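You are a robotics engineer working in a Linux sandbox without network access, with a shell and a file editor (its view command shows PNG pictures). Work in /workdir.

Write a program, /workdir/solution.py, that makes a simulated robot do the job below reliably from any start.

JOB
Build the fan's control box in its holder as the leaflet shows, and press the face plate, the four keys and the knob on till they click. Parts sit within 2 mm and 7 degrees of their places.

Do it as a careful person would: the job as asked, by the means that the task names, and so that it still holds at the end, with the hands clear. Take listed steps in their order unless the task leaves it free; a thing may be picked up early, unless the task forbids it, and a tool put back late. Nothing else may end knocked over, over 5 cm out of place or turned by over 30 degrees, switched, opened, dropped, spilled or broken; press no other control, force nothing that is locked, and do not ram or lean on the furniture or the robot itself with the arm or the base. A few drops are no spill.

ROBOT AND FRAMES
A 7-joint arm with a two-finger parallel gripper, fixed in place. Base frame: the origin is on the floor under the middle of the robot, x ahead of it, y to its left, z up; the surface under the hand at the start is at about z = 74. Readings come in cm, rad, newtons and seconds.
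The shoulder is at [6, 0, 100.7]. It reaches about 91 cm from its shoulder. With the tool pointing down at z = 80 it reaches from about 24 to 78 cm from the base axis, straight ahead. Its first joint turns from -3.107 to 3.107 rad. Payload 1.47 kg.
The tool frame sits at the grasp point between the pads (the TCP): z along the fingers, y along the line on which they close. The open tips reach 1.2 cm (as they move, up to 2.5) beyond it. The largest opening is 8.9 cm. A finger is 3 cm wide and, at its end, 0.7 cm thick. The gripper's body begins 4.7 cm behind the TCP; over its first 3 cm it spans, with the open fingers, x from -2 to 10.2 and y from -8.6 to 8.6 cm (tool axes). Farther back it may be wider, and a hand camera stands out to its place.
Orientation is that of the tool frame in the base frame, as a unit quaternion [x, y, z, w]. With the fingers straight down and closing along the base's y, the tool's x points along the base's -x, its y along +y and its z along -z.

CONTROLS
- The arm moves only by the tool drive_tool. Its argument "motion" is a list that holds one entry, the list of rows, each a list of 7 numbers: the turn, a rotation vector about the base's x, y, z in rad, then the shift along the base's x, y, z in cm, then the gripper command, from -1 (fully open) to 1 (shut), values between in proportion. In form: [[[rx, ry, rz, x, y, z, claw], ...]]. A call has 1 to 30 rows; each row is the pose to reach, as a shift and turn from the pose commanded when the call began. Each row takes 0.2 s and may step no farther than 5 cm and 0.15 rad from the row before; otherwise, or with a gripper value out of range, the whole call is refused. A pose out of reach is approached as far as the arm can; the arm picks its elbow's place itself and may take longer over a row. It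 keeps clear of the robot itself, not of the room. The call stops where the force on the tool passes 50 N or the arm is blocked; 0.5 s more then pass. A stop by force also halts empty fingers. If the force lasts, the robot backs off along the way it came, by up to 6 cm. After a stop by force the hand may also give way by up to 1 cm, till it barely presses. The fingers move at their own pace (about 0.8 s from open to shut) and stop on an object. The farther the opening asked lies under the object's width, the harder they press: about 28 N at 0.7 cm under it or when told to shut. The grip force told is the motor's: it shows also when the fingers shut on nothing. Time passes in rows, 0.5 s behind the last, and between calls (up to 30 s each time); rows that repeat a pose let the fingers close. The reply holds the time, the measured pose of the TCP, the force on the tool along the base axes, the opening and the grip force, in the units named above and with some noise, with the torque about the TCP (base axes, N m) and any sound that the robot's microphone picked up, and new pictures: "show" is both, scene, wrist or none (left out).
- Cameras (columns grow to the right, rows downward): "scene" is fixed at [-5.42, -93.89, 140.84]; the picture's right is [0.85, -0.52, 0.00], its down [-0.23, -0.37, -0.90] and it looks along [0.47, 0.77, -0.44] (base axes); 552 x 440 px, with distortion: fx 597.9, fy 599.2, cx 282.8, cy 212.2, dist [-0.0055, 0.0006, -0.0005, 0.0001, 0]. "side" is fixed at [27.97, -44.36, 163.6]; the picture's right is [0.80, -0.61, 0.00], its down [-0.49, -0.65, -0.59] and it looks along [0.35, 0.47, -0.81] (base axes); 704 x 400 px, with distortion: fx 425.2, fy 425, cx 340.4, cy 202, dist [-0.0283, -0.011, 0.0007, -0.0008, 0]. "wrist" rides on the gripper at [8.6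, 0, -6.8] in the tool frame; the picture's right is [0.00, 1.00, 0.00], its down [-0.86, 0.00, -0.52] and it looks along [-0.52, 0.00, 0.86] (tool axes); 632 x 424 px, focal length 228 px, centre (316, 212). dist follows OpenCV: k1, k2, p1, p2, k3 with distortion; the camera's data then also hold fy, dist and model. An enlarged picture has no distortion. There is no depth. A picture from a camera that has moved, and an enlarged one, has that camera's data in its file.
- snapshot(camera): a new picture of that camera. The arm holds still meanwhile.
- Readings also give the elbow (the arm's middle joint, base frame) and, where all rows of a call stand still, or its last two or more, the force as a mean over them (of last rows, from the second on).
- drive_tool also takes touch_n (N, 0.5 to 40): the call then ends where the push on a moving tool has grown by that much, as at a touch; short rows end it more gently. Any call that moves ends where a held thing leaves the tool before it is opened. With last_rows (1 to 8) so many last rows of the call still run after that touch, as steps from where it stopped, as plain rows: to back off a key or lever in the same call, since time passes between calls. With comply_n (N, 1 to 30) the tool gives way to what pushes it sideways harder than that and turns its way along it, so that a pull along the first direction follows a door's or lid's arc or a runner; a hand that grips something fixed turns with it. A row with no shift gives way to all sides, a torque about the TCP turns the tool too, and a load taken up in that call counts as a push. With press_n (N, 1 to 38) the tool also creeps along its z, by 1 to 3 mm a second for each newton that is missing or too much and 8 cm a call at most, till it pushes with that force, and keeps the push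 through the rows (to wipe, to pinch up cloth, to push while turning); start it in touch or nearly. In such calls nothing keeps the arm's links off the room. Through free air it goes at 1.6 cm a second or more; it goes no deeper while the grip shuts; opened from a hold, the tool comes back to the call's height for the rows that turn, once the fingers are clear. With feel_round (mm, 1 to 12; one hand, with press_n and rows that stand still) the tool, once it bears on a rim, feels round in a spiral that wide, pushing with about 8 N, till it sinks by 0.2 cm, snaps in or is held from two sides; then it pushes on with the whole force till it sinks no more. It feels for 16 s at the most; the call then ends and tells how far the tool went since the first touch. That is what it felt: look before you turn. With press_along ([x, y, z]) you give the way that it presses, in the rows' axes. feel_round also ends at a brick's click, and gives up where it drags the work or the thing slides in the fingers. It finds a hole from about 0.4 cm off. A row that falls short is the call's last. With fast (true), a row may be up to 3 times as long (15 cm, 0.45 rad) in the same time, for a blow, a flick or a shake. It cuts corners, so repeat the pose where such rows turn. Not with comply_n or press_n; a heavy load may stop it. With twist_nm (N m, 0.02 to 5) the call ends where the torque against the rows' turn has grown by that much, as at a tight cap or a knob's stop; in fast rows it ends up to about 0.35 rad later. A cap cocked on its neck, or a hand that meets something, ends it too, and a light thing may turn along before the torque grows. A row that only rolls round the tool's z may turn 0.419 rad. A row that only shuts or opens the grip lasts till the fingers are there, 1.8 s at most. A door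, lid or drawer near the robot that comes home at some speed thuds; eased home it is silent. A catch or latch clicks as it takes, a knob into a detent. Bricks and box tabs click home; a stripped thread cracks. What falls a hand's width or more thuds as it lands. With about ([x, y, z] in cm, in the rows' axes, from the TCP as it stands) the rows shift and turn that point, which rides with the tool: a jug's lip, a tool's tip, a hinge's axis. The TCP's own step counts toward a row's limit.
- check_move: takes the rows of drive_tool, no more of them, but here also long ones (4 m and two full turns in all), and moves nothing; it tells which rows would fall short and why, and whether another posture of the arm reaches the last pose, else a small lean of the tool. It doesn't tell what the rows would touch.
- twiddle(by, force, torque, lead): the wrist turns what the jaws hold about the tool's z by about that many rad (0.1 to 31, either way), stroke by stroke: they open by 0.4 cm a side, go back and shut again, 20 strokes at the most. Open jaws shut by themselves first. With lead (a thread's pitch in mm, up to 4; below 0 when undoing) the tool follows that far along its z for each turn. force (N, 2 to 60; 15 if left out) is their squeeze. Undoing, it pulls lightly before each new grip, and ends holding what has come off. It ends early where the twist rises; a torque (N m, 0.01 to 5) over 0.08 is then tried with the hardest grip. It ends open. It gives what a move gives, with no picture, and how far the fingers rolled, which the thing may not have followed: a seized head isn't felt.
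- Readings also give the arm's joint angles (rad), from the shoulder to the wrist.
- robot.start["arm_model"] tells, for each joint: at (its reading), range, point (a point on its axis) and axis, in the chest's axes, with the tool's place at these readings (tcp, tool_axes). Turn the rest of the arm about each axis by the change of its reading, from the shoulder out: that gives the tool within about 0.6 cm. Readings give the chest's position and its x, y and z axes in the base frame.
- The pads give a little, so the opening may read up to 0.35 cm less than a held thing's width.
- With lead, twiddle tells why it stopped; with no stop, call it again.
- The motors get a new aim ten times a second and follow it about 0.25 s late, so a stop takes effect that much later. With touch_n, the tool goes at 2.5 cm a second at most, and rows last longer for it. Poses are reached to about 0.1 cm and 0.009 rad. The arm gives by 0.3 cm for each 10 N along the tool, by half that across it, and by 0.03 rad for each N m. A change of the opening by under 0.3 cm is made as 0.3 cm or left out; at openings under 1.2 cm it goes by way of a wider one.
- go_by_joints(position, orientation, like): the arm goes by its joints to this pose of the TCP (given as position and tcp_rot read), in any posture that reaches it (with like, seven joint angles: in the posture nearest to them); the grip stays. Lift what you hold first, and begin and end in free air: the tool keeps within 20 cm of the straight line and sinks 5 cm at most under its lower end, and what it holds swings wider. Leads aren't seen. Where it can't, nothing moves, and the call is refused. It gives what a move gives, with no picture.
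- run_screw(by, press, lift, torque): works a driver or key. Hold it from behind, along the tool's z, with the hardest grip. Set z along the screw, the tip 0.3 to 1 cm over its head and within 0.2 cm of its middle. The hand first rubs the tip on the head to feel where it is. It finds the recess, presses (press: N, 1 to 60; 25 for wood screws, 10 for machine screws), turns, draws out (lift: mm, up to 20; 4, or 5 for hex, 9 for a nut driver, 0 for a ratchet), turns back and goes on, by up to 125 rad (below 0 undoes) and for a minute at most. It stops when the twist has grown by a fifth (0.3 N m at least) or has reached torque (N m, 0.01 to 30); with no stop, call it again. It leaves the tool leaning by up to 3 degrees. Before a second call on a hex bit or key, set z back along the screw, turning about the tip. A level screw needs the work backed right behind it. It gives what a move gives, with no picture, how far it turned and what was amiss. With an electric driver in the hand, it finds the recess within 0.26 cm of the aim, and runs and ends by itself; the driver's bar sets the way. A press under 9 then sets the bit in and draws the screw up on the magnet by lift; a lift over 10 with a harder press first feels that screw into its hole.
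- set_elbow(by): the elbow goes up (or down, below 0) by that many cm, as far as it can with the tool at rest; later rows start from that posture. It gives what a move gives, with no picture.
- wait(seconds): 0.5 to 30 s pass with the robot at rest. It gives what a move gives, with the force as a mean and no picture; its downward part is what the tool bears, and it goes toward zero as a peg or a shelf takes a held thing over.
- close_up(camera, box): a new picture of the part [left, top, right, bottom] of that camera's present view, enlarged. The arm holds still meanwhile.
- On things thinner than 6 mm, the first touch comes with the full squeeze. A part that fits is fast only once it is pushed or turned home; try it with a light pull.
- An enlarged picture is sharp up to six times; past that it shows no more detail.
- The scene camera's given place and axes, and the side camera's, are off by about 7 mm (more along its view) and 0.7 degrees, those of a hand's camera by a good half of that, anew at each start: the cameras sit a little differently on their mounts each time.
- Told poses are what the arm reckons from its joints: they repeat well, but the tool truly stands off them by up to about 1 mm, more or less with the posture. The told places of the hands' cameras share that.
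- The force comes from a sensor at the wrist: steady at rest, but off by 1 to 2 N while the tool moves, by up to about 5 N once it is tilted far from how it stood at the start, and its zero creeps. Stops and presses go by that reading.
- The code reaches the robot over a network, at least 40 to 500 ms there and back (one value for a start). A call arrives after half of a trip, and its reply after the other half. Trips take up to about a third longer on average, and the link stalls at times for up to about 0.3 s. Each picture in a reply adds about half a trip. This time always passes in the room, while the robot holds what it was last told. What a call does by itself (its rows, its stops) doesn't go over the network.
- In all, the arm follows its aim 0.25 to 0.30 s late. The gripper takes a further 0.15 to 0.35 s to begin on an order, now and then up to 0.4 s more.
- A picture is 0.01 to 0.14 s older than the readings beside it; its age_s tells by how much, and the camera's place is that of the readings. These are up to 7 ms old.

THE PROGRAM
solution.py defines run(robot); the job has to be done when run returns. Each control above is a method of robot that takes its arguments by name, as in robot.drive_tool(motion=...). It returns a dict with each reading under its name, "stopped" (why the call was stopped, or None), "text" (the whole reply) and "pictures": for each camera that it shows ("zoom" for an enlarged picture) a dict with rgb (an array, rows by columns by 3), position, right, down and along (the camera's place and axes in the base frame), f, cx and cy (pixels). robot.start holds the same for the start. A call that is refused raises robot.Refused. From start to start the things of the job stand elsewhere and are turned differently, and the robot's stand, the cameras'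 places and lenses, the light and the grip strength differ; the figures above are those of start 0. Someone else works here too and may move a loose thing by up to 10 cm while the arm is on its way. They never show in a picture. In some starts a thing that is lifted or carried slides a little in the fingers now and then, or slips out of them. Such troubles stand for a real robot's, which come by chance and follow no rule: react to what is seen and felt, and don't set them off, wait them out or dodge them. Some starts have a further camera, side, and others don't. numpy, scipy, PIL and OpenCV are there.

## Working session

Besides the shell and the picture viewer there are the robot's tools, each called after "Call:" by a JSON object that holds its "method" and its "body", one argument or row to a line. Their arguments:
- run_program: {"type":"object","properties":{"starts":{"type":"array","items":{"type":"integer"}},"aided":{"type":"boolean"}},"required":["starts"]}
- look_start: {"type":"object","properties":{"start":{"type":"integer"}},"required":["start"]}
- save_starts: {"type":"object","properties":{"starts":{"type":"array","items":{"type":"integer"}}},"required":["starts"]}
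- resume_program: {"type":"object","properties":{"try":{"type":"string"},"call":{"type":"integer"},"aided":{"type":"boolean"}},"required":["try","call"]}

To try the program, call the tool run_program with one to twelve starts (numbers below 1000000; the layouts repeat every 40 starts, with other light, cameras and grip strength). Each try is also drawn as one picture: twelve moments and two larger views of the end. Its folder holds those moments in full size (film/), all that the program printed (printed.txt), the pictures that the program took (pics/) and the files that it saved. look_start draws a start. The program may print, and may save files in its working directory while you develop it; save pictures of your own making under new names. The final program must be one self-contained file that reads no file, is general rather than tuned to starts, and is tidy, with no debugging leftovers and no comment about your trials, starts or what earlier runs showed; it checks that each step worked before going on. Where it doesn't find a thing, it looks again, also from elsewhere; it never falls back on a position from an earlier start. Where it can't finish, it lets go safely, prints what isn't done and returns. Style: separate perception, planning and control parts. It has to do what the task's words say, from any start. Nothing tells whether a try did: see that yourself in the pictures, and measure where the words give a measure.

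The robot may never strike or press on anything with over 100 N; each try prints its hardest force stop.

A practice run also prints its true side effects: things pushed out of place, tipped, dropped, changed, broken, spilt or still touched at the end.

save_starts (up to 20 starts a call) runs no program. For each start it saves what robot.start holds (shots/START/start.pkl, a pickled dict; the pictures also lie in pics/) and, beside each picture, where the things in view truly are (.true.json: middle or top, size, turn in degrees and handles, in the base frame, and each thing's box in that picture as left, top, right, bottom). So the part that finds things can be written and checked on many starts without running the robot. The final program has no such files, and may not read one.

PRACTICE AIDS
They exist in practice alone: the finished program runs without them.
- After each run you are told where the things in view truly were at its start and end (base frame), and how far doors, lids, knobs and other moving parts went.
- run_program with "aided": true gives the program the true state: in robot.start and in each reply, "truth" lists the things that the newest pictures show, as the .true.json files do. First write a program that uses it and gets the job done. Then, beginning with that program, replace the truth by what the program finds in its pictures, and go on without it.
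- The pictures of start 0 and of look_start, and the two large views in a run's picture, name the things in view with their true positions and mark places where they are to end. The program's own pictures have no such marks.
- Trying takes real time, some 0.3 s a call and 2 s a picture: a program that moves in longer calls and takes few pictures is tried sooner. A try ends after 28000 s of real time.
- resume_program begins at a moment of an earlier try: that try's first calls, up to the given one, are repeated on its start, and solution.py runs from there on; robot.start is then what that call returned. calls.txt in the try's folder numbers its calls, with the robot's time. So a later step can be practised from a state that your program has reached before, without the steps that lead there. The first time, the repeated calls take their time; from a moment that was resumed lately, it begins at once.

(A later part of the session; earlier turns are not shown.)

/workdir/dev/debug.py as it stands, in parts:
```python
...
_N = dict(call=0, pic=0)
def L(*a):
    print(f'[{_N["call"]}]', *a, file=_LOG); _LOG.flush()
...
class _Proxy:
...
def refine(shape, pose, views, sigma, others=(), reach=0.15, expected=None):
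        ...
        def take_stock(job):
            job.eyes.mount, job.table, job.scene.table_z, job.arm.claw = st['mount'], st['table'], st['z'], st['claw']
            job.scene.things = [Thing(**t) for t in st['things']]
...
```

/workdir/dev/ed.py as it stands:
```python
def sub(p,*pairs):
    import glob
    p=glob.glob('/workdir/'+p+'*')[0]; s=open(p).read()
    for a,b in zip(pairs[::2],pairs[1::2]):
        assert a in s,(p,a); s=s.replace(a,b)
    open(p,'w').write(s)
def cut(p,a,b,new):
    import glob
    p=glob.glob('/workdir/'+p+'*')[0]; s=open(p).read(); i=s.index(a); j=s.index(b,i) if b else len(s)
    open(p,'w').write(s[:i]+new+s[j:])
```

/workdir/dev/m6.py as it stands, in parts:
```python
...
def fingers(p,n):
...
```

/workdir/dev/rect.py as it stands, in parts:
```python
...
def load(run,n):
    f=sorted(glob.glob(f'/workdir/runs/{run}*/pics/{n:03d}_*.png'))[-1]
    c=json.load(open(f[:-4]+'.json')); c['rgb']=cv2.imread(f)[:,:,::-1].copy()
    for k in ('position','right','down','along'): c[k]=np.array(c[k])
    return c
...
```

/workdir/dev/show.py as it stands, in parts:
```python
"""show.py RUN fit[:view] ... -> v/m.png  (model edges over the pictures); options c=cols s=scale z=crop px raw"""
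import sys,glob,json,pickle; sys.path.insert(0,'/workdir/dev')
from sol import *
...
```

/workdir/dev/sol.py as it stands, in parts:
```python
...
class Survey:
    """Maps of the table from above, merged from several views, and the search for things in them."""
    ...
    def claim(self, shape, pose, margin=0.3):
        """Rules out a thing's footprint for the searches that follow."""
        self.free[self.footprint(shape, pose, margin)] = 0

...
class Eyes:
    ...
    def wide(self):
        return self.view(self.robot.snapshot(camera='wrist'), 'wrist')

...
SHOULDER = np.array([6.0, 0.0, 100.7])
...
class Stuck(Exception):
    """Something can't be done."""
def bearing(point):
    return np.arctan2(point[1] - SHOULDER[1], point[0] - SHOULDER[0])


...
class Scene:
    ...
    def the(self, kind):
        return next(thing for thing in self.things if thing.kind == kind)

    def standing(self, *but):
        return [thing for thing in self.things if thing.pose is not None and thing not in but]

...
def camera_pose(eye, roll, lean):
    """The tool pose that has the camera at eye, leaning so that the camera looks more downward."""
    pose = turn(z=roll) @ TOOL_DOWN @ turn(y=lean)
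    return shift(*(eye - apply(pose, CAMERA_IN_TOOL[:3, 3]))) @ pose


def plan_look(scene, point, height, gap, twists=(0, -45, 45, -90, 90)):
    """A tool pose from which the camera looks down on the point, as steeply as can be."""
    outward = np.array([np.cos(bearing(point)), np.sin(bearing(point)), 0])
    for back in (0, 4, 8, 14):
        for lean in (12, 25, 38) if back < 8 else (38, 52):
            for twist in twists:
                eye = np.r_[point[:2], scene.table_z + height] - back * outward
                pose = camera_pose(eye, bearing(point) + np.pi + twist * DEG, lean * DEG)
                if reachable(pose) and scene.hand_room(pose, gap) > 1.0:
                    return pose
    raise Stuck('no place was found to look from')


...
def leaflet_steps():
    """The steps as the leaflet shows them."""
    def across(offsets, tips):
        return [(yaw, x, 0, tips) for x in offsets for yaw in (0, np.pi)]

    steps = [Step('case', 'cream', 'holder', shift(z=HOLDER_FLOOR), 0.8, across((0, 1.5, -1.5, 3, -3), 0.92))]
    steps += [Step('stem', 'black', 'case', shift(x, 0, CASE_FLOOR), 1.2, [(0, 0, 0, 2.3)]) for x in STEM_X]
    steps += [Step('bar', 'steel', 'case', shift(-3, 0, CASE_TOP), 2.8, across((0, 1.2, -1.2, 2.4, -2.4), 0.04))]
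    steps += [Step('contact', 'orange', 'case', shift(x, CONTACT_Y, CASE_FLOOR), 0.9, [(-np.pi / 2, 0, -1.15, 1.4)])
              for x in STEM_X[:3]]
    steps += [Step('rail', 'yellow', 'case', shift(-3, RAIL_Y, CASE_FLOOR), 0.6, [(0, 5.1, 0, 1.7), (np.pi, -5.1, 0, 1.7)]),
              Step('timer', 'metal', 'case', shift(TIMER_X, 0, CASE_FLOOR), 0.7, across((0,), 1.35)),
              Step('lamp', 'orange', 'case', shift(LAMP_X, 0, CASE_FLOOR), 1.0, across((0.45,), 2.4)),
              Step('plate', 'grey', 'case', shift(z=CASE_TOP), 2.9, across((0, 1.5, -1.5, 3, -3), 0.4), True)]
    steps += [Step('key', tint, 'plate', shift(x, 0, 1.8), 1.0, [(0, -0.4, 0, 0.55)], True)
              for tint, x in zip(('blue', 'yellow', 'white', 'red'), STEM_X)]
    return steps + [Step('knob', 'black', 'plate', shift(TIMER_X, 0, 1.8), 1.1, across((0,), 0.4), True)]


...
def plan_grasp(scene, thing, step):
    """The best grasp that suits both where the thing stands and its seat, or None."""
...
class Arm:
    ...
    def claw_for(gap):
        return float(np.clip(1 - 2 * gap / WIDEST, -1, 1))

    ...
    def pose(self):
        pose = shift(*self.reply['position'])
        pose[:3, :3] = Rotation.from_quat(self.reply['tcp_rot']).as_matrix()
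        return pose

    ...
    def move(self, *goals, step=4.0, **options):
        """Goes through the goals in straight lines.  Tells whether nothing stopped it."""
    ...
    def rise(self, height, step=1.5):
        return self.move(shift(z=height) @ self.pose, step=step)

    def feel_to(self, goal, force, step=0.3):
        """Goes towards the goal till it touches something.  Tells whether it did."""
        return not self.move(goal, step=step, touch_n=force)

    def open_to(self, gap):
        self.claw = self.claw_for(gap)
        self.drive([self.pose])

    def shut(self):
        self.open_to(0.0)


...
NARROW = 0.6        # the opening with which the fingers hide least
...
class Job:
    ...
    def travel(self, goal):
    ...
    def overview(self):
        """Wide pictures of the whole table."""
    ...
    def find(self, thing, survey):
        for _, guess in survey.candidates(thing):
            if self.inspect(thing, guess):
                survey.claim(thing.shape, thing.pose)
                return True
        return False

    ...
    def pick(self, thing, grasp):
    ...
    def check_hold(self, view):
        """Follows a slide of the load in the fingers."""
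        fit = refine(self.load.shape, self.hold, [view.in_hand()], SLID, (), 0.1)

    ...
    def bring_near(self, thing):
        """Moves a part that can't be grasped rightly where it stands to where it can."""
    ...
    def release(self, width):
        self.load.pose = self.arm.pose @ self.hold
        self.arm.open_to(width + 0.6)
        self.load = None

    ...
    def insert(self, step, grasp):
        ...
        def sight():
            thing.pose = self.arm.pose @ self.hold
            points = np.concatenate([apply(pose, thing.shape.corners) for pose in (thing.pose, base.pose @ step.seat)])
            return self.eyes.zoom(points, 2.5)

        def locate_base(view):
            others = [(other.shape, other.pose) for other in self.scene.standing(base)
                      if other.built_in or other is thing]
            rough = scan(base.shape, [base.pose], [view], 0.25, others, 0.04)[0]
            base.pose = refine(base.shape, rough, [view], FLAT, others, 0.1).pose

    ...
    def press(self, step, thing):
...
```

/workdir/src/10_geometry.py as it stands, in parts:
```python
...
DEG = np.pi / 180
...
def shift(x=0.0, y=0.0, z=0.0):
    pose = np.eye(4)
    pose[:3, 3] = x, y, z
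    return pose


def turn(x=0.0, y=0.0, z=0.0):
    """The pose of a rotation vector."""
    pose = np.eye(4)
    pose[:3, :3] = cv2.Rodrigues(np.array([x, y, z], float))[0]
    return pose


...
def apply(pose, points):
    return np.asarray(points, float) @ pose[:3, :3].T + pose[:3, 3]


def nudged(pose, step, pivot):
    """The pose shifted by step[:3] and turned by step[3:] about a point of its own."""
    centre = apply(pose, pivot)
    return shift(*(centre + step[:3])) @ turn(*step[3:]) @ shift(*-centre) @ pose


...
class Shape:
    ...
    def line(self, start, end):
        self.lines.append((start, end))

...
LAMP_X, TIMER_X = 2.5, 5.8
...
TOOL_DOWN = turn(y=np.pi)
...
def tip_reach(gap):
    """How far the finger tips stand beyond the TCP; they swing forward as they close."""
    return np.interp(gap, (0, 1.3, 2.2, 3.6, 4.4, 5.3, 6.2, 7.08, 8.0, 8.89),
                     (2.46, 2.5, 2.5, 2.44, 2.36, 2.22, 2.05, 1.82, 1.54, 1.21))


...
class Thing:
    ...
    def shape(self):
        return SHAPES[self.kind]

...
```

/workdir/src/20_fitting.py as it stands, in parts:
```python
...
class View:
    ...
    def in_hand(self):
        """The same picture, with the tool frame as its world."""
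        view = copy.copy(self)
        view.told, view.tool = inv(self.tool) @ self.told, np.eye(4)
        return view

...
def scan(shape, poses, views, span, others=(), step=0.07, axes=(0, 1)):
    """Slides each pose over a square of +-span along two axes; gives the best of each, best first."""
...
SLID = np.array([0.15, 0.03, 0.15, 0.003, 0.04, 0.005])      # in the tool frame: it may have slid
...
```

```bash
cd /workdir && cat src/50_control.py src/60_job.py; cat dev/build.sh dev/debug.py dev/log.sh dev/ed.py
```

```text
# ======================================================================================
# Control
# ======================================================================================

class Arm:
    """Drives the tool and keeps its latest readings."""

    def __init__(self, robot):
        self.robot = robot
        self.reply = robot.start
        self.claw = self.claw_for(self.gap)

    @staticmethod
    def claw_for(gap):
        return float(np.clip(1 - 2 * gap / WIDEST, -1, 1))

    @property
    def pose(self):
        pose = shift(*self.reply['position'])
        pose[:3, :3] = Rotation.from_quat(self.reply['tcp_rot']).as_matrix()
        return pose

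    @property
    def gap(self):
        return max(self.reply['finger_gap'], 0.0)

    @property
    def roll(self):
        """The turn about the vertical, with the whole turns that the last joint has in it."""
        rough = bearing(self.pose[:3, 3]) + np.pi - self.reply['joint angles'][6]
        return rough + wrap(lean_and_roll(self.pose)[1] - rough)

    def drive(self, poses, **options):
        """One call through the poses.  Tells whether it ran to its end."""
        here = self.pose
        rows = [[*rotation_of(pose @ inv(here)), *(pose[:3, 3] - here[:3, 3]), self.claw] for pose in poses]
        self.reply = self.robot.drive_tool(motion=[[[float(value) for value in row] for row in rows]], **options)
        return not self.reply['stopped']

    def move(self, *goals, step=4.0, **options):
        """Goes through the goals in straight lines.  Tells whether nothing stopped it."""
        poses, start, roll = [], self.pose, self.roll
        for goal in goals:
            poses += between(start, goal, step, roll)
            start, roll = goal, None
        poses += [goals[-1]] * 2     # the arm settles meanwhile
        return all(self.drive(poses[first:first + 28], **options) for first in range(0, len(poses), 28))

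    def rise(self, height, step=1.5):
        return self.move(shift(z=height) @ self.pose, step=step)

    def feel_to(self, goal, force, step=0.3):
        """Goes towards the goal till it touches something.  Tells whether it did."""
        return not self.move(goal, step=step, touch_n=force)

    def open_to(self, gap):
        self.claw = self.claw_for(gap)
        self.drive([self.pose])

    def shut(self):
        self.open_to(0.0)


# ======================================================================================
# The job
# ======================================================================================

TABLE_Z = 74.0      # about; the close views of the holder correct it
NARROW = 0.6        # the opening with which the fingers hide least


class Mislaid(Exception):
    """The part isn't where it was thought to be."""


class Job:
    def __init__(self, robot):
        self.arm = Arm(robot)
        self.eyes = Eyes(robot, self.arm)
        self.scene = Scene(TABLE_Z)
        self.steps = leaflet_steps()
        self.table = None       # the table's colour
        self.load = None        # the thing in the hand
        self.hold = None        # its pose in the tool frame

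    # ---- getting about

    def travel(self, goal):
        bulk = hand_shape(round(self.arm.gap, 1)).body[::3]
        if self.load:
            bulk = np.concatenate([bulk, apply(self.hold, self.load.shape.corners)])
        *way, _ = plan_route(self.scene, self.arm.pose, goal, bulk, self.load)
        if not self.arm.move(*way, step=2.5 if self.load else 4.0):
            raise Stuck(f'the arm was stopped: {self.arm.reply["stopped"]}')
        return way[-1][2, 3] - goal[2, 3] < 0.01 or not self.arm.feel_to(goal, 5, 0.5)

    # ---- finding things

    def overview(self):
        """Wide pictures of the whole table."""
        views = []
        for radius, bearings in ((42, (-42, -10, 22, 54)), (68, (52, 30, 8, -14, -36))):
            for angle in np.array(bearings) * DEG:
                eye = SHOULDER + (radius * np.cos(angle), radius * np.sin(angle), 0)
                eye[2] = self.scene.table_z + 28
                self.travel(camera_pose(eye, angle + np.pi, 31 * DEG))
                views.append(self.eyes.wide())
        return views

    def calibrate(self, guess):
        """Finds the holder exactly, and with it how the camera sits and how high the table is."""
        holder = Thing('holder', 'wood')
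        views, poses = [], []
        for twist, lean, height, back in ((0, 12, 24, 0), (-90, 12, 24, 0), (0, 0, 18, -8), (90, 12, 24, 0), (0, 35, 25, 7)):
            angle = bearing(guess[:3, 3])
            eye = guess[:3, 3] + (-back * np.cos(angle), -back * np.sin(angle), height)
            self.travel(camera_pose(eye, angle + np.pi + twist * DEG, lean * DEG))
            view = self.eyes.zoom(apply(guess, holder.shape.corners), 2.0)
            rough = scan(holder.shape, turned_guesses(holder, guess), [view], 2.2, step=0.12)[0]
            fit = refine(holder.shape, rough, [view], np.array([1, 1, 1, 0.015, 0.015, 0.3]), reach=0.45)
            fit = refine(holder.shape, fit.pose, [view], np.array([1, 1, 1, 0.015, 0.015, 0.3]), reach=0.2)
            if fit.support > 0.45:
                views.append(view)
                poses.append(fit.pose)
        if len(views) < 3:
            return None
        fingers = []
        for gap in (4.4, NARROW):
            self.arm.open_to(gap)
            fingers.append(self.eyes.zoom(apply(self.arm.pose, corners((-1.6, -3.6, -1.5), (1.6, 3.6, 2.5)))))
        self.eyes.mount, pose = calibrate(views, poses, fingers)
        self.scene.table_z = pose[2, 3]
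        if pose[:2, 1] @ (pose[:2, 3] - SHOULDER[:2]) < 0:
            pose = pose @ turn(z=np.pi)
        holder.pose, holder.exact = pose, True
        return holder

    def inspect(self, thing, guess, span=1.0):
        """Takes a close look for the thing at a rough place.  Tells whether it is there."""
        thing.pose, thing.exact = guess, False
        size = np.linalg.norm(thing.shape.size[:2])
        self.travel(plan_look(self.scene, thing.centre, 18.5 + 0.3 * size, self.arm.gap))
        view = self.eyes.zoom(apply(guess, thing.shape.corners), span + 0.7)
        guesses = [pose for height in self.scene.rest_heights(thing)
                   for pose in turned_guesses(thing, resting(guess, thing.shape, [height]))]
        fit = recognise(thing, guesses, view, self.scene.hiding(thing), span)
        thing.exact = fit.support > 0.55 and colour_fits(thing, fit.pose, view, self.table)
        thing.pose = fit.pose if thing.exact else None
        return thing.exact

    def find(self, thing, survey):
        for _, guess in survey.candidates(thing):
            if self.inspect(thing, guess):
                survey.claim(thing.shape, thing.pose)
                return True
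        return False

    def find_racks(self, survey):
        """Finds the two racks, and the contacts and the rail that stand in one of them."""
        rack, spare = Thing('contact rack', 'rack'), Thing('spare rack', 'rack')
        places = [pose for _, pose in survey.patches('rack', 1.3, 19, 2.8, 2)]
        metal = survey.layer('orange', 2.0) + survey.layer('yellow', 2.0)
        places.sort(key=lambda pose: -metal[survey.footprint(rack.shape, pose, 0)].mean())
        for thing, guess in zip((rack, spare), places):
            self.scene.things.append(thing)
            if not self.inspect(thing, guess, 1.5):
                thing.pose = guess
            survey.claim(thing.shape, thing.pose, 0.6)
        if rack.pose is None:
            raise Stuck('the rack of the contacts was not found')
        copper = survey.layer('orange', 2.0) - survey.layer('yellow', 2.0)
        if (copper * apply(inv(rack.pose), survey.grid)[..., 0])[survey.footprint(rack.shape, rack.pose, 0)].sum() > 0:
            rack.pose = rack.pose @ turn(z=np.pi)
        for kind, tint, x in [('contact', 'orange', x) for x in RACK_CONTACT_X] + [('rail', 'yellow', RACK_RAIL_X)]:
            self.scene.things.append(Thing(kind, tint, rack.pose @ shift(x, 0, RACK_FLOOR), True))

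    def take_stock(self):
        """Finds the holder and all parts."""
        self.arm.open_to(NARROW)
        views = self.overview()
        self.table = table_colour(views)
        survey = Survey(views, self.table, self.scene.table_z)
        leaflet = Thing('leaflet', 'paper', survey.leaflet())
        self.scene.things.append(leaflet)
        holder = next(filter(None, (self.calibrate(guess) for _, guess in survey.candidates(Thing('holder', 'wood')))), None)
        if holder is None:
            raise Stuck('the holder was not found')
        self.scene.things.append(holder)
        for view in views:
            view.mount = self.eyes.mount
        leaflet.pose = Survey(views, self.table, self.scene.table_z).leaflet()
        survey = Survey(views, self.table, self.scene.table_z, leaflet.pose)
        survey.claim(holder.shape, holder.pose, 0.0)
        self.find_racks(survey)
        parts = [Thing(step.kind, step.tint) for step in self.steps if step.kind not in ('contact', 'rail')]
        for thing in sorted(parts + [Thing('block', 'wood')], key=lambda thing: -np.prod(thing.shape.size[:2])):
            self.scene.things.append(thing)
            self.find(thing, survey)

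    # ---- picking up

    def look_over(self, thing, goal):
        """Two pictures of the thing with the hand turned as for the grasp: from above, and from just short of it."""
        tips = apply(goal, hand_shape(round(self.arm.gap, 1)).body)[:, 2].min()
        high = shift(z=self.scene.table_z + CRUISE - tips) @ goal
        offset = (thing.centre - apply(high, CAMERA_IN_TOOL[:3, 3])) * (1, 1, 0)
        choices = [shift(*(share * offset)) @ high for share in (1, 0.7, 0.4, -0.5, 0)]
        self.travel(next(pose for pose in choices
                         if pose is choices[-1] or reachable(pose) and self.scene.hand_room(pose, self.arm.gap) > 0.5))
        others = self.scene.hiding(thing)
        above = self.eyes.zoom(apply(thing.pose, thing.shape.corners), 0.8)
        fit = refine(thing.shape, scan(thing.shape, [thing.pose], [above], 0.35, others)[0], [above], FLAT, others)
        if fit.support < 0.45:
            raise Mislaid
        thing.pose = fit.pose
        top = apply(thing.pose, thing.shape.corners)[:, 2].max()
        self.travel(shift(z=top + 0.6 - tips) @ goal)
        near = self.eyes.zoom(apply(thing.pose, thing.shape.corners), 0.8)
        fit = pinpoint(thing, [above, near], others, self.scene.rest_heights(thing))
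        if fit.support < 0.4:
            raise Mislaid
        thing.pose = fit.pose

    def pick(self, thing, grasp):
        self.arm.open_to(grasp.opening)
        self.look_over(thing, thing.pose @ grasp.tool)
        goal = thing.pose @ grasp.tool
        self.arm.move(shift(z=self.arm.pose[2, 3] - goal[2, 3]) @ goal)
        if self.arm.feel_to(goal, 3) and self.arm.pose[2, 3] - goal[2, 3] > 0.25:
            self.arm.rise(3)
            raise Mislaid
        self.arm.shut()
        if not min(thing.shape.size[:2]) - 0.25 < self.arm.gap < grasp.width + 0.3:
            self.arm.open_to(grasp.opening)
            self.arm.rise(3)
            raise Mislaid
        view = self.eyes.zoom(apply(thing.pose, thing.shape.corners), 0.8)
        around = [(shape, inv(view.tool) @ pose) for shape, pose in self.scene.hiding(thing)]
        expected = squared_up(thing, inv(view.tool) @ thing.pose, inv(grasp.tool))
        self.hold = refine(thing.shape, expected, [view.in_hand()], GRIPPED, around).pose
        self.load = thing
        self.arm.rise(1.2, 0.4)

    def check_hold(self, view):
        """Follows a slide of the load in the fingers."""
        fit = refine(self.load.shape, self.hold, [view.in_hand()], SLID, (), 0.1)

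    def set_down(self, grasp):
        """Stands the load on a free part of the table."""
        thing = self.load
        spot = next(plan_set_down(self.scene, thing, self.hold, self.arm.pose[:3, 3], grasp.opening), None)
        if spot is None:
            raise Stuck(f'there is no room to put the {thing.name} down')
        self.travel(shift(z=0.7) @ spot @ inv(self.hold))
        self.arm.feel_to(shift(z=-0.5) @ spot @ inv(self.hold), 2, 0.1)
        self.release(self.arm.gap + 0.6)
        self.arm.rise(thing.shape.size[2] + 1)
        self.inspect(thing, spot)

    def bring_near(self, thing):
        """Moves a part that can't be grasped rightly where it stands to where it can."""
        grasp = plan_any_grasp(self.scene, thing)
        if grasp:
            self.pick(thing, grasp)
            self.set_down(grasp)
            return
        stroke = plan_rake(self.scene, thing) if thing.shape.size[0] > 5 else None
        if stroke is None:
            raise Stuck(f'the {thing.name} is out of reach')
        self.arm.open_to(RAKE_GAP)
        self.travel(stroke[0])
        self.arm.feel_to(stroke[1], 8, 0.4)
        guess = shift(*(self.arm.pose[:3, 3] - stroke[0][:3, 3])) @ thing.pose
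        self.arm.move(shift(*(0.1 * (stroke[0] - stroke[1])[:3, 3])) @ self.arm.pose)
        self.arm.rise(3)
        self.inspect(thing, guess, 1.8)

    def release(self, width):
        self.load.pose = self.arm.pose @ self.hold
        self.arm.open_to(width + 0.6)
        self.load = None

    # ---- putting in

    def insert(self, step, grasp):
        thing, base = self.load, self.scene.the(step.base)

        def goal(height):
            return shift(z=height) @ base.pose @ step.seat @ turn(z=grasp.seat_turn) @ inv(self.hold)

        def sight():
            thing.pose = self.arm.pose @ self.hold
            points = np.concatenate([apply(pose, thing.shape.corners) for pose in (thing.pose, base.pose @ step.seat)])
            return self.eyes.zoom(points, 2.5)

        def locate_base(view):
            others = [(other.shape, other.pose) for other in self.scene.standing(base)
                      if other.built_in or other is thing]
            rough = scan(base.shape, [base.pose], [view], 0.25, others, 0.04)[0]
            base.pose = refine(base.shape, rough, [view], FLAT, others, 0.1).pose

        if step.kind == 'plate':
            self.travel(shift(*(7 * base.pose[:3, 1] * -1)) @ goal(step.entry + 1.5))
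            locate_base(sight())
        self.travel(goal(step.entry + 0.6))
        view = sight()
        self.check_hold(view)
        if step.kind != 'plate':
            locate_base(view)
        for _ in range(2):
            self.arm.move(goal(step.entry + 0.3))
            points = apply(self.hold, thing.shape.corners)
            if np.abs(apply(self.arm.pose, points) - apply(goal(0), points))[:, :2].max() < 0.07:
                break
        self.arm.feel_to(goal(-0.35), 6, 0.15)
        self.release(grasp.width)
        self.arm.rise(step.entry + 3)
        thing.pose, thing.built_in = base.pose @ step.seat @ turn(z=grasp.seat_turn), True

    def press(self, step, thing):
        self.arm.shut()
        top = thing.pose @ shift(z=thing.shape.size[2])
        goal = shift(*top[:3, 3]) @ shift(z=tip_reach(0)) @ turn(z=yaw_of(self.scene.the('case').pose) - np.pi / 2) @ TOOL_DOWN
        if step.kind == 'plate':
            goal = shift(*(1.9 * thing.pose[:3, 1])) @ shift(*top[:3, 3]) @ shift(z=tip_reach(0)) @ turn(z=yaw_of(thing.pose)) @ TOOL_DOWN
        self.travel(shift(z=0.5) @ goal)
        self.arm.feel_to(shift(z=-2) @ goal, 33, 0.12)
        self.arm.rise(3)

    def build_in(self, step):
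        for _ in range(4):
            parts = [thing for thing in self.scene.standing()
                     if (thing.kind, thing.tint) == (step.kind, step.tint) and not thing.built_in]
            thing, grasp = next(((thing, grasp) for thing in parts if (grasp := plan_grasp(self.scene, thing, step))),
                                (parts[0], None))
            if grasp is None:
                self.bring_near(thing)
                continue
            self.pick(thing, grasp)
            self.insert(step, grasp)
            if step.snaps:
                self.press(step, thing)
            return
        raise Stuck(f'no way to grasp the {step.kind}')


def run(robot):
    job = Job(robot)
    job.take_stock()
    for step in job.steps:
        job.build_in(step)
#!/bin/bash
# build.sh [dbg [STOP_AFTER|- [state.pkl]]]
cd /workdir; cat src/*.py > dev/sol.py; cp dev/sol.py solution.py
if [ "$1" == dbg ]; then cat dev/debug.py >> solution.py
  if [ -n "$2" ] && [ "$2" != - ]; then echo "STOP_AFTER = $2" >> solution.py; fi
  if [ -n "$3" ]; then python3 -c "
import sys,zlib,base64,pickle; b=open('$3','rb').read(); print('RESUME =',base64.b64encode(zlib.compress(b))); print('resume at call',pickle.loads(b)['call'],file=sys.stderr)" >> solution.py; fi
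fi
python3 -m py_compile solution.py


# ---------------------------------------------------------------- development hooks
import os, sys, time, traceback, pickle, base64, zlib
_LOG = open('log.txt', 'w')
_N = dict(call=0, pic=0)
def L(*a):
    print(f'[{_N["call"]}]', *a, file=_LOG); _LOG.flush()
def P(p):
    r = rotation_of(p @ turn(z=-yaw_of(p))) / DEG
    return f'({p[0,3]:.3f},{p[1,3]:.3f},{p[2,3]:.3f}|{yaw_of(p)/DEG:.2f}' + (f' t{r[0]:.1f},{r[1]:.1f})' if np.abs(r).max() > .05 else ')')
def PH(p):
    return P(TOOL_DOWN @ p)
def _kind(shape):
    return next((k for k, s in SHAPES.items() if s is shape), 'hand')
class _Proxy:
    def __init__(s, r): s._r = r; s.start = r.start; s.Refused = r.Refused
    def __getattr__(s, n):
        f = getattr(s._r, n)
        def g(**k):
            _N['call'] += 1
            r = f(**k)
            if n == 'drive_tool':
                o = {a: b for a, b in k.items() if a != 'motion'}
                t = r['text']
                snd = [l for l in t.split('\n') if any(w in l.lower() for w in ('sound', 'click', 'thud', 'heard', 'micro'))]
                if o or r['stopped'] or snd or len(k['motion'][0]) <= 3:
                    L('   drive', len(k['motion'][0]), o or '', r['position'], r['tcp_rot'] if len(k['motion'][0]) == 3 else '', 'F', r['force'], 'gap', r['finger_gap'], (r['stopped'] or '')[:60], *snd)
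            return r
        return g
_vi = View.__init__
def _vinit(s, picture, tool, gap, mount):
    _vi(s, picture, tool, gap, mount); s.id = _N['call']; s.gap = gap; s.tool0 = tool
View.__init__ = _vinit
_FITS = []
_refine = refine
def refine(shape, pose, views, sigma, others=(), reach=0.15, expected=None):
    fit = _refine(shape, pose, views, sigma, others, reach, expected)
    hand = views[0].tool is not views[0].tool0
    _FITS.append(dict(n=len(_FITS), kind=_kind(shape), start=pose, pose=fit.pose, views=[(v.id, v.tool0, v.gap, v.mount) for v in views], hand=hand,
                      sigma=sigma, others=[(_kind(a), b) for a, b in others], reach=reach, expected=expected, support=fit.support, strength=fit.strength,
                      caller=sys._getframe(1).f_code.co_name))
    if _FITS[-1]['caller'] != 'recognise':
        L(f'  fit#{len(_FITS)-1} {_FITS[-1]["caller"]} {_kind(shape)} v{[v.id for v in views]}', (PH if hand else P)(fit.pose), f's{fit.support:.2f}/{fit.strength:.2f}')
    return fit
_recognise = recognise
def recognise(thing, *a, **k):
    fit = _recognise(thing, *a, **k)
    n = next(f['n'] for f in _FITS[::-1] if f['pose'] is fit.pose)
    L(f'  fit#{n} recognise {thing.name}', P(fit.pose), f's{fit.support:.2f}/{fit.strength:.2f}')
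    return fit
def _show(a):
    if isinstance(a, (Thing,)): return a.name
    if isinstance(a, Step): return f'{a.tint} {a.kind} x{a.seat[0,3]}'
    if isinstance(a, Grasp): return f'grasp{P(a.tool @ inv(TOOL_DOWN))} w{a.width:.1f} o{a.opening:.1f}'
    if isinstance(a, np.ndarray) and a.shape == (4, 4): return P(a if a[2, 2] > 0 else a @ inv(TOOL_DOWN))
    if isinstance(a, (int, float, str, bool, np.bool_, type(None))): return str(a)
    return ''
def _wrap(cls, name):
    f = getattr(cls, name)
    def g(s, *a, **k):
        L(name, *map(_show, a))
        try:
            r = f(s, *a, **k)
        except Exception as e:
            L(' !', name, type(e).__name__, e); raise
        if r is not None: L(' =', name, _show(r))
        if name == 'calibrate': L('mount', np.round(s.eyes.mount[:3, 3], 3), np.round(rotation_of(s.eyes.mount), 4), 'table', s.scene.table_z)
        if name in ('build_in', 'take_stock'): _save(s, name == 'build_in' and s.steps.index(a[0]) + 1 or 0)
        return r
    setattr(cls, name, g)
def _save(job, k):
    st = dict(k=k, call=_N['call'], mount=job.eyes.mount, table=job.table, z=job.scene.table_z, claw=job.arm.claw,
              things=[dict(t.__dict__) for t in job.scene.things])
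    pickle.dump(st, open(f'state{k:02d}.pkl', 'wb')); L('STATE', k, 'call', _N['call'], 'cpu', round(time.process_time()), 't', job.arm.reply['time'])
    if k == globals().get('STOP_AFTER'): raise KeyboardInterrupt
_QUIET = ('__init__', 'travel', 'bulk')
for _n in [n for n, f in vars(Job).items() if callable(f) and n not in _QUIET and not isinstance(f, staticmethod)]: _wrap(Job, _n)
_run = run
def run(robot):
    np.set_printoptions(suppress=True, linewidth=200)
    if globals().get('RESUME'):
        st = pickle.loads(zlib.decompress(base64.b64decode(RESUME))); _N['call'] = st['call']
        if 'wrist' not in (robot.start.get('pictures') or {}):
            robot.start['pictures'] = robot.snapshot(camera='wrist')['pictures']; _N['call'] += 1
        def take_stock(job):
            job.eyes.mount, job.table, job.scene.table_z, job.arm.claw = st['mount'], st['table'], st['z'], st['claw']
            job.scene.things = [Thing(**t) for t in st['things']]
        Job.take_stock = take_stock
        bi = Job.build_in
        Job.build_in = lambda job, step: bi(job, step) if job.steps.index(step) >= st['k'] else None
    try:
        _run(_Proxy(robot))
    except KeyboardInterrupt:
        pass
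    except Exception:
        L(traceback.format_exc()); print(traceback.format_exc()[-600:])
    pickle.dump(_FITS, open('fits.pkl', 'wb'))
Step.__eq__ = lambda a, b: a is b
#!/bin/bash
# log.sh RUN fromState toState : condensed log
sed -n "/STATE $2 /,/STATE ${3:-99} /p" /workdir/runs/$1*/log.txt | grep -vE "check_hold $|look_over [a-z ]* \(|release|drive [13] |STATE|touch_n': 5.*[0-9] $|\] insert" | sed -e 's/ stopped in row.*as much.*/ TOUCH/' -e "s/{'touch_n': \([0-9.]*\)}/T\1/" -e 's/  */ /g' | cut -c1-170
def sub(p,*pairs):
    import glob
    p=glob.glob('/workdir/'+p+'*')[0]; s=open(p).read()
    for a,b in zip(pairs[::2],pairs[1::2]):
        assert a in s,(p,a); s=s.replace(a,b)
    open(p,'w').write(s)
def cut(p,a,b,new):
    import glob
    p=glob.glob('/workdir/'+p+'*')[0]; s=open(p).read(); i=s.index(a); j=s.index(b,i) if b else len(s)
    open(p,'w').write(s[:i]+new+s[j:])
```

```bash
cd /workdir && ls runs && cat runs/017*/printed.txt | head; python3 - <<'E'
import json
d=json.load(open([f for f in __import__('glob').glob('/workdir/shots/3/**/*wrist*.true.json',recursive=True)+__import__('glob').glob('/workdir/shots/3/*wrist*.true.json')][0]))
print(json.dumps(d)[:1500])
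E
sed -n 1,30p dev/tplan.py; ls -la runs/017*/ | head -20
```

```text
002_start0
003_start0
004_start0
005_start4
006_start0
007_start0
008_start0
009_start0
009_start2
009_start4
009_start5
010_start0
011_start0
012_start0
013_start0
014_start0
015_start0
016_start0
017_start0
{"time_s": 0.0, "things": [{"name": "cream switch case", "centre": [37.6, 17.3, 74.8], "size": [17.6, 5.8, 1.6], "yaw": -90.0, "tilt": 0, "foot_top_z": [74.0, 75.6], "box": [358, 49, 505, 101]}, {"name": "black key stem", "centre": [48.8, 11.5, 76.0], "size": [1.0, 1.0, 4.0], "yaw": -7.0, "tilt": 0, "foot_top_z": [74.0, 78.0], "box": [368, 153, 380, 168]}, {"name": "black key stem", "centre": [66.2, -5.2, 76.0], "size": [1.0, 1.0, 4.0], "yaw": 152.0, "tilt": 0, "foot_top_z": [74.0, 78.0], "box": [271, 238, 280, 255]}, {"name": "black key stem", "centre": [41.7, 4.7, 76.0], "size": [1.0, 1.0, 4.0], "yaw": -8.0, "tilt": 0, "foot_top_z": [74.0, 78.0], "box": [327, 104, 337, 116]}, {"name": "black key stem", "centre": [70.9, 5.9, 76.0], "size": [1.0, 1.0, 4.0], "yaw": -162.0, "tilt": 0, "foot_top_z": [74.0, 78.0], "box": [329, 256, 335, 273]}, {"name": "orange pilot lamp", "centre": [59.1, -0.3, 75.7], "size": [0.9, 0.9, 3.4], "yaw": -115.0, "tilt": 0, "foot_top_z": [74.0, 77.4], "box": [297, 208, 303, 221]}, {"name": "steel latch bar", "centre": [67.4, 4.3, 75.1], "size": [9.2, 2.0, 0.4], "yaw": -89.0, "tilt": 0, "foot_top_z": [74.9, 75.3], "box": [301, 243, 348, 253]}, {"name": "copper speed contact", "centre": [58.5, -4.0, 75.5], "size": [1.2, 0.5, 2.3], "yaw": -90.0, "tilt": 0, "foot_top_z": [74.4, 76.7], "box": [275, 209, 283, 216]}, {"name": "copper speed contact", "centre": [58.5, -7.0, 75.5], "size": [1.2, 0.5, 2.3], "yaw": -90.0, "tilt": 0, "foot_top_z": [74.4, 76.7], "b
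from sol import *
import glob,json,sys,time
def truth(s):
    n={}
    for f in glob.glob(f'../shots/{s}/pics/*.true.json'):
        for t in json.load(open(f))['things']: n[(t['name'],tuple(t['centre']))]=t
    return list(n.values())
def scene_of(s):
    sc=Scene(74); T=truth(s)
    for t in T:
        n=t['name']; k=next(k for k in ('stem','case','lamp','bar','rail','contact','timer','plate','key') if k in n)
        tint={'stem':'black','case':'cream','lamp':'orange','bar':'steel','rail':'yellow','contact':'orange','timer':'metal','plate':'grey'}.get(k) or n.split()[0]
        z=t['foot_top_z'][0]; sc.things.append(Thing(k,tint,place(*t['centre'][:2],74 if z<74.2 else z,t['yaw']*DEG),True))
    r=sc.the('rail').pose[:2,3]; h=r-(2.5,-30.3)
    for k,d,yaw in (('holder',(0,0),-90),('contact rack',(2.5,-25.5),-90),('spare rack',(-4,-25),-90),('block',(11.5,-8.7),-90),('leaflet',(23,1.5),-90)):
        sc.things.append(Thing(k,'wood',place(*(h+d),74,yaw*DEG),True))
    return sc
if __name__=='__main__':
  for s in map(int,sys.argv[1:]):
    sc=scene_of(s); out=[]; t0=time.time()
    for st in leaflet_steps():
        ps=[t for t in sc.standing() if (t.kind,t.tint)==(st.kind,st.tint) and not t.built_in]
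        if not ps: continue
        gs=[(t,plan_grasp(sc,t,st)) for t in ps]; t,g=next((x for x in gs if x[1]),gs[0])
        if not g:
            g=plan_any_grasp(sc,t); r=np.hypot(*(t.pose[:2,3]-SHOULDER[:2]))
            if g:
                sp=next(plan_set_down(sc,t,inv(g.tool),t.centre,g.opening),None)
                out.append(f'{t.name} r{r:.0f} lean{np.linalg.norm(lean_and_roll(g.tool)[0])/DEG:.0f} w{g.width:.1f}'+('' if sp is not None else ' NOSPOT'))
            else: out.append(f'**{t.name} r{r:.0f} at {t.pose[:2,3]} rel.yaw {wrap(yaw_of(t.pose)-bearing(t.centre),np.pi)/DEG:.0f} NONE**')
total 1692
drwxr-xr-x  4 agent agent    4096 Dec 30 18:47 .
drwxr-xr-x 21 agent agent    4096 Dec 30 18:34 ..
-rw-r--r--  1 agent agent   10826 Jan  1  1970 calls.txt
drwxr-xr-x  2 agent agent    4096 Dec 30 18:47 film
-rw-r--r--  1 agent agent 1252441 Jan  1  1970 film.png
-rw-r--r--  1 agent agent  161460 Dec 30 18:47 fits.pkl
-rw-r--r--  1 agent agent   40491 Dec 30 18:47 log.txt
drwxr-xr-x  2 agent agent   12288 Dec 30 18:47 pics
-rw-r--r--  1 agent agent       0 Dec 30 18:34 printed.txt
-rw-r--r--  1 agent agent   77310 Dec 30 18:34 solution.py
-rw-r--r--  1 agent agent    4697 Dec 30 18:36 state00.pkl
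-rw-r--r--  1 agent agent    4697 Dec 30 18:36 state01.pkl
-rw-r--r--  1 agent agent    4697 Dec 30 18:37 state02.pkl
-rw-r--r--  1 agent agent    4697 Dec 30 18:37 state03.pkl
-rw-r--r--  1 agent agent    4697 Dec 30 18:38 state04.pkl
-rw-r--r--  1 agent agent    4697 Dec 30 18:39 state05.pkl
-rw-r--r--  1 agent agent    4697 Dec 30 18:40 state06.pkl
-rw-r--r--  1 agent agent    4697 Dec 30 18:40 state07.pkl
-rw-r--r--  1 agent agent    4698 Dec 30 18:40 state08.pkl
```

```bash
cd /workdir && cat > /tmp/e1.py <<'E'
import sys; sys.path.insert(0,'/workdir/dev')
from ed import *
sub('src/40',"shift(x, 0, 1.8), 1.0, [(0, -0.4","shift(x, 0, 2.05), 0.75, [(0, -0.4", "shift(TIMER_X, 0, 1.8), 1.1,","shift(TIMER_X, 0, 1.85), 1.05,")
sub('src/50','''class Arm:
''','''class Slipped(Exception):
    """What was held has left the fingers."""


class Arm:
''','''        self.claw = self.claw_for(self.gap)

''','''        self.claw = self.claw_for(self.gap)
        self.held = None        # the opening on what is held
        self.snaps = 0          # how many have been heard

''','''        return not self.reply['stopped']
''','''        self.snaps += any('snap' in line for line in self.reply['text'].splitlines() if line.startswith('heard'))
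        if self.held and self.gap < 0.5 * self.held:
            self.held = None
            raise Slipped
        return not self.reply['stopped']
''','''        self.claw = self.claw_for(gap)
        self.drive''','''        self.claw, self.held = self.claw_for(gap), None
        self.drive''')
sub('src/60','''    def find_racks(''','''    def survey(self, views):
        """A survey in which the places of all known things are ruled out."""
        survey = Survey(views, self.table, self.scene.table_z, self.scene.the('leaflet').pose)
        for thing in self.scene.standing():
            survey.claim(thing.shape, thing.pose)
        return survey

    def search(self, thing, near):
        """Looks for a thing round the point where it last was, and then all over the table."""
        thing.pose = None
        self.arm.open_to(NARROW)
        if near is not None:
            views = []
            for aside in (-9, 0, 9):
                angle, radius = bearing(near), np.clip(np.linalg.norm((near - SHOULDER)[:2]) - abs(aside) / 2, 38, 68)
                self.travel(overlook(self.scene, radius, angle + aside / radius, 24))
                views.append(self.eyes.wide())
            if self.find(thing, self.survey(views)):
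                return
        if not self.find(thing, self.survey(self.overview())):
            raise Stuck(f'the {thing.name} was not found')

    def find_racks(''','''                eye = SHOULDER + (radius * np.cos(angle), radius * np.sin(angle), 0)
                eye[2] = self.scene.table_z + 28
                self.travel(camera_pose(eye, angle + np.pi, 31 * DEG))
''','''                self.travel(overlook(self.scene, radius, angle, 28))
''','''        self.load = thing
''','''        self.load, self.arm.held = thing, self.arm.gap
''','self.release(self.arm.gap + 0.6)','self.release(self.arm.gap)',
'''        self.arm.feel_to(goal(-0.35), 6, 0.15)
''','''        for attempt in range(3):
            self.arm.feel_to(goal(-0.35), 6, 0.15)
            short = self.arm.pose[2, 3] - goal(0)[2, 3]
            if short < (step.entry + 0.2 if step.kind == 'knob' else 0.35):
                break
            self.arm.move(goal(step.entry + 0.6), step=1.0)
            view = sight()
            self.check_hold(view)
            locate_base(view)
            self.arm.move(goal(step.entry + 0.3))
        else:
            raise Stuck(f'the {thing.name} does not go in')
''','''SLID, (), 0.1)
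''','''SLID, (), 0.1)
        if fit.support < 0.55:
            rough = scan(self.load.shape, [nudged(self.hold, np.array([0, 0, 0, 0, pitch, 0]), self.load.shape.middle)
                                           for pitch in np.arange(-15, 16, 3) * DEG], [view.in_hand()], 0.8, (), 0.05, (0, 2))[0]
            fit = refine(self.load.shape, rough, [view.in_hand()], SLID, (), 0.1)
        if np.abs(apply(fit.pose, self.load.shape.corners) - apply(self.hold, self.load.shape.corners)).max() > 0.12:
            self.hold = fit.pose
''')
cut('src/60','    def press(',None,'''    def press(self, step, thing):
        """Presses a part home with the shut fingers."""
        self.arm.shut()
        spot, yaw = ((-0.6, 2.1), 0) if step.kind == 'plate' else ((0, 0), -np.pi / 2)
        top = self.scene.the(step.base).pose @ step.seat @ shift(*spot, thing.shape.size[2])
        goal = top @ shift(z=tip_reach(0)) @ turn(z=yaw) @ TOOL_DOWN
        self.travel(shift(z=1.2) @ goal)
        heard = self.arm.snaps
        for force in (30, 40):
            self.arm.feel_to(shift(z=-2) @ goal, force, 0.12)
            self.arm.move(shift(z=0.5) @ goal, step=1.5)
            if self.arm.snaps > heard:
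                return
        raise Stuck(f'the {thing.name} did not click')

    def build_in(self, step):
        parts = [thing for thing in self.scene.things
                 if (thing.kind, thing.tint) == (step.kind, step.tint) and not thing.built_in]
        for _ in range(8):
            known = [thing for thing in parts if thing.pose is not None]
            if not known:
                self.search(parts[0], None)
                continue
            thing, grasp = next(((thing, grasp) for thing in known if (grasp := plan_grasp(self.scene, thing, step))),
                                (known[0], None))
            near = thing.centre
            try:
                if grasp is None:
                    self.bring_near(thing)
                    continue
                self.pick(thing, grasp)
                self.insert(step, grasp)
            except Mislaid:
                self.search(thing, near)
                continue
            except Slipped:
                self.load = None
                self.search(thing, self.arm.pose[:3, 3])
                continue
            if step.snaps:
                self.press(step, thing)
            return
        raise Stuck(f'no way to grasp the {step.kind}')


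def run(robot):
    job = Job(robot)
    job.take_stock()
    for step in job.steps:
        job.build_in(step)
    job.arm.rise(12, 4)
''')
sub('src/40','''def plan_look(''','''def overlook(scene, radius, angle, height):
    """The tool pose that has the camera look straight down from a place given round the shoulder."""
    eye = np.r_[SHOULDER[:2] + radius * np.array([np.cos(angle), np.sin(angle)]), scene.table_z + height]
    return camera_pose(eye, angle + np.pi, 31 * DEG)


def plan_look(''')
sub('dev/debug.py','''            if n == 'drive_tool':
''','''            if n in ('close_up', 'snapshot') and r.get('truth') and _N.get('job') and _N['job'].load:
                j = _N['job']; T = r['truth']; T = T['things'] if isinstance(T, dict) else T
                want = apply(j.arm.pose @ j.hold, j.load.shape.middle)
                t = min(T, key=lambda t: np.linalg.norm(np.array(t['centre']) - want), default=None)
                if t and np.linalg.norm(np.array(t['centre']) - want) < 2 and j.load.kind in t['name']:
                    L('   TRUTH', t['name'], 'off(tool)', np.round(j.arm.pose[:3, :3].T @ (np.array(t['centre']) - want), 2), 'yaw', t['yaw'], 'tilt', t['tilt'])
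            if n == 'drive_tool':
                if r['stopped'] and 'touch' not in r['stopped'] and 'as much' not in r['stopped']: L('   STOP', r['text'][:900].replace('\\n', ' | '))
''',"(r['stopped'] or '')[:60]","(r['stopped'] or '')[:200]",'''        L(name, *map(_show, a))
''','''        L(name, *map(_show, a)); _N['job'] = s
''',"_QUIET = ('__init__', 'travel', 'bulk')","_QUIET = ('__init__', 'travel', 'bulk', 'survey')")
E
python3 /tmp/e1.py && dev/build.sh dbg && grep -m3 "stopped in" runs/017*/log.txt
```

```text
[89]    drive 12 {'touch_n': 6} [61.08, 7.98, 78.04]  F [-0.7, 0.2, 0.0] gap 5.81 stopped in row 11: the force on the tool changed by as much 
[108]    drive 15 {'touch_n': 6} [61.11, 7.49, 80.21]  F [-0.8, 0.0, 0.5] gap 0.99 stopped in row 14: the force on the tool changed by as much 
[126]    drive 15 {'touch_n': 6} [61.12, 9.85, 80.15]  F [-0.9, 0.3, 0.3] gap 0.99 stopped in row 14: the force on the tool changed by as much 
```

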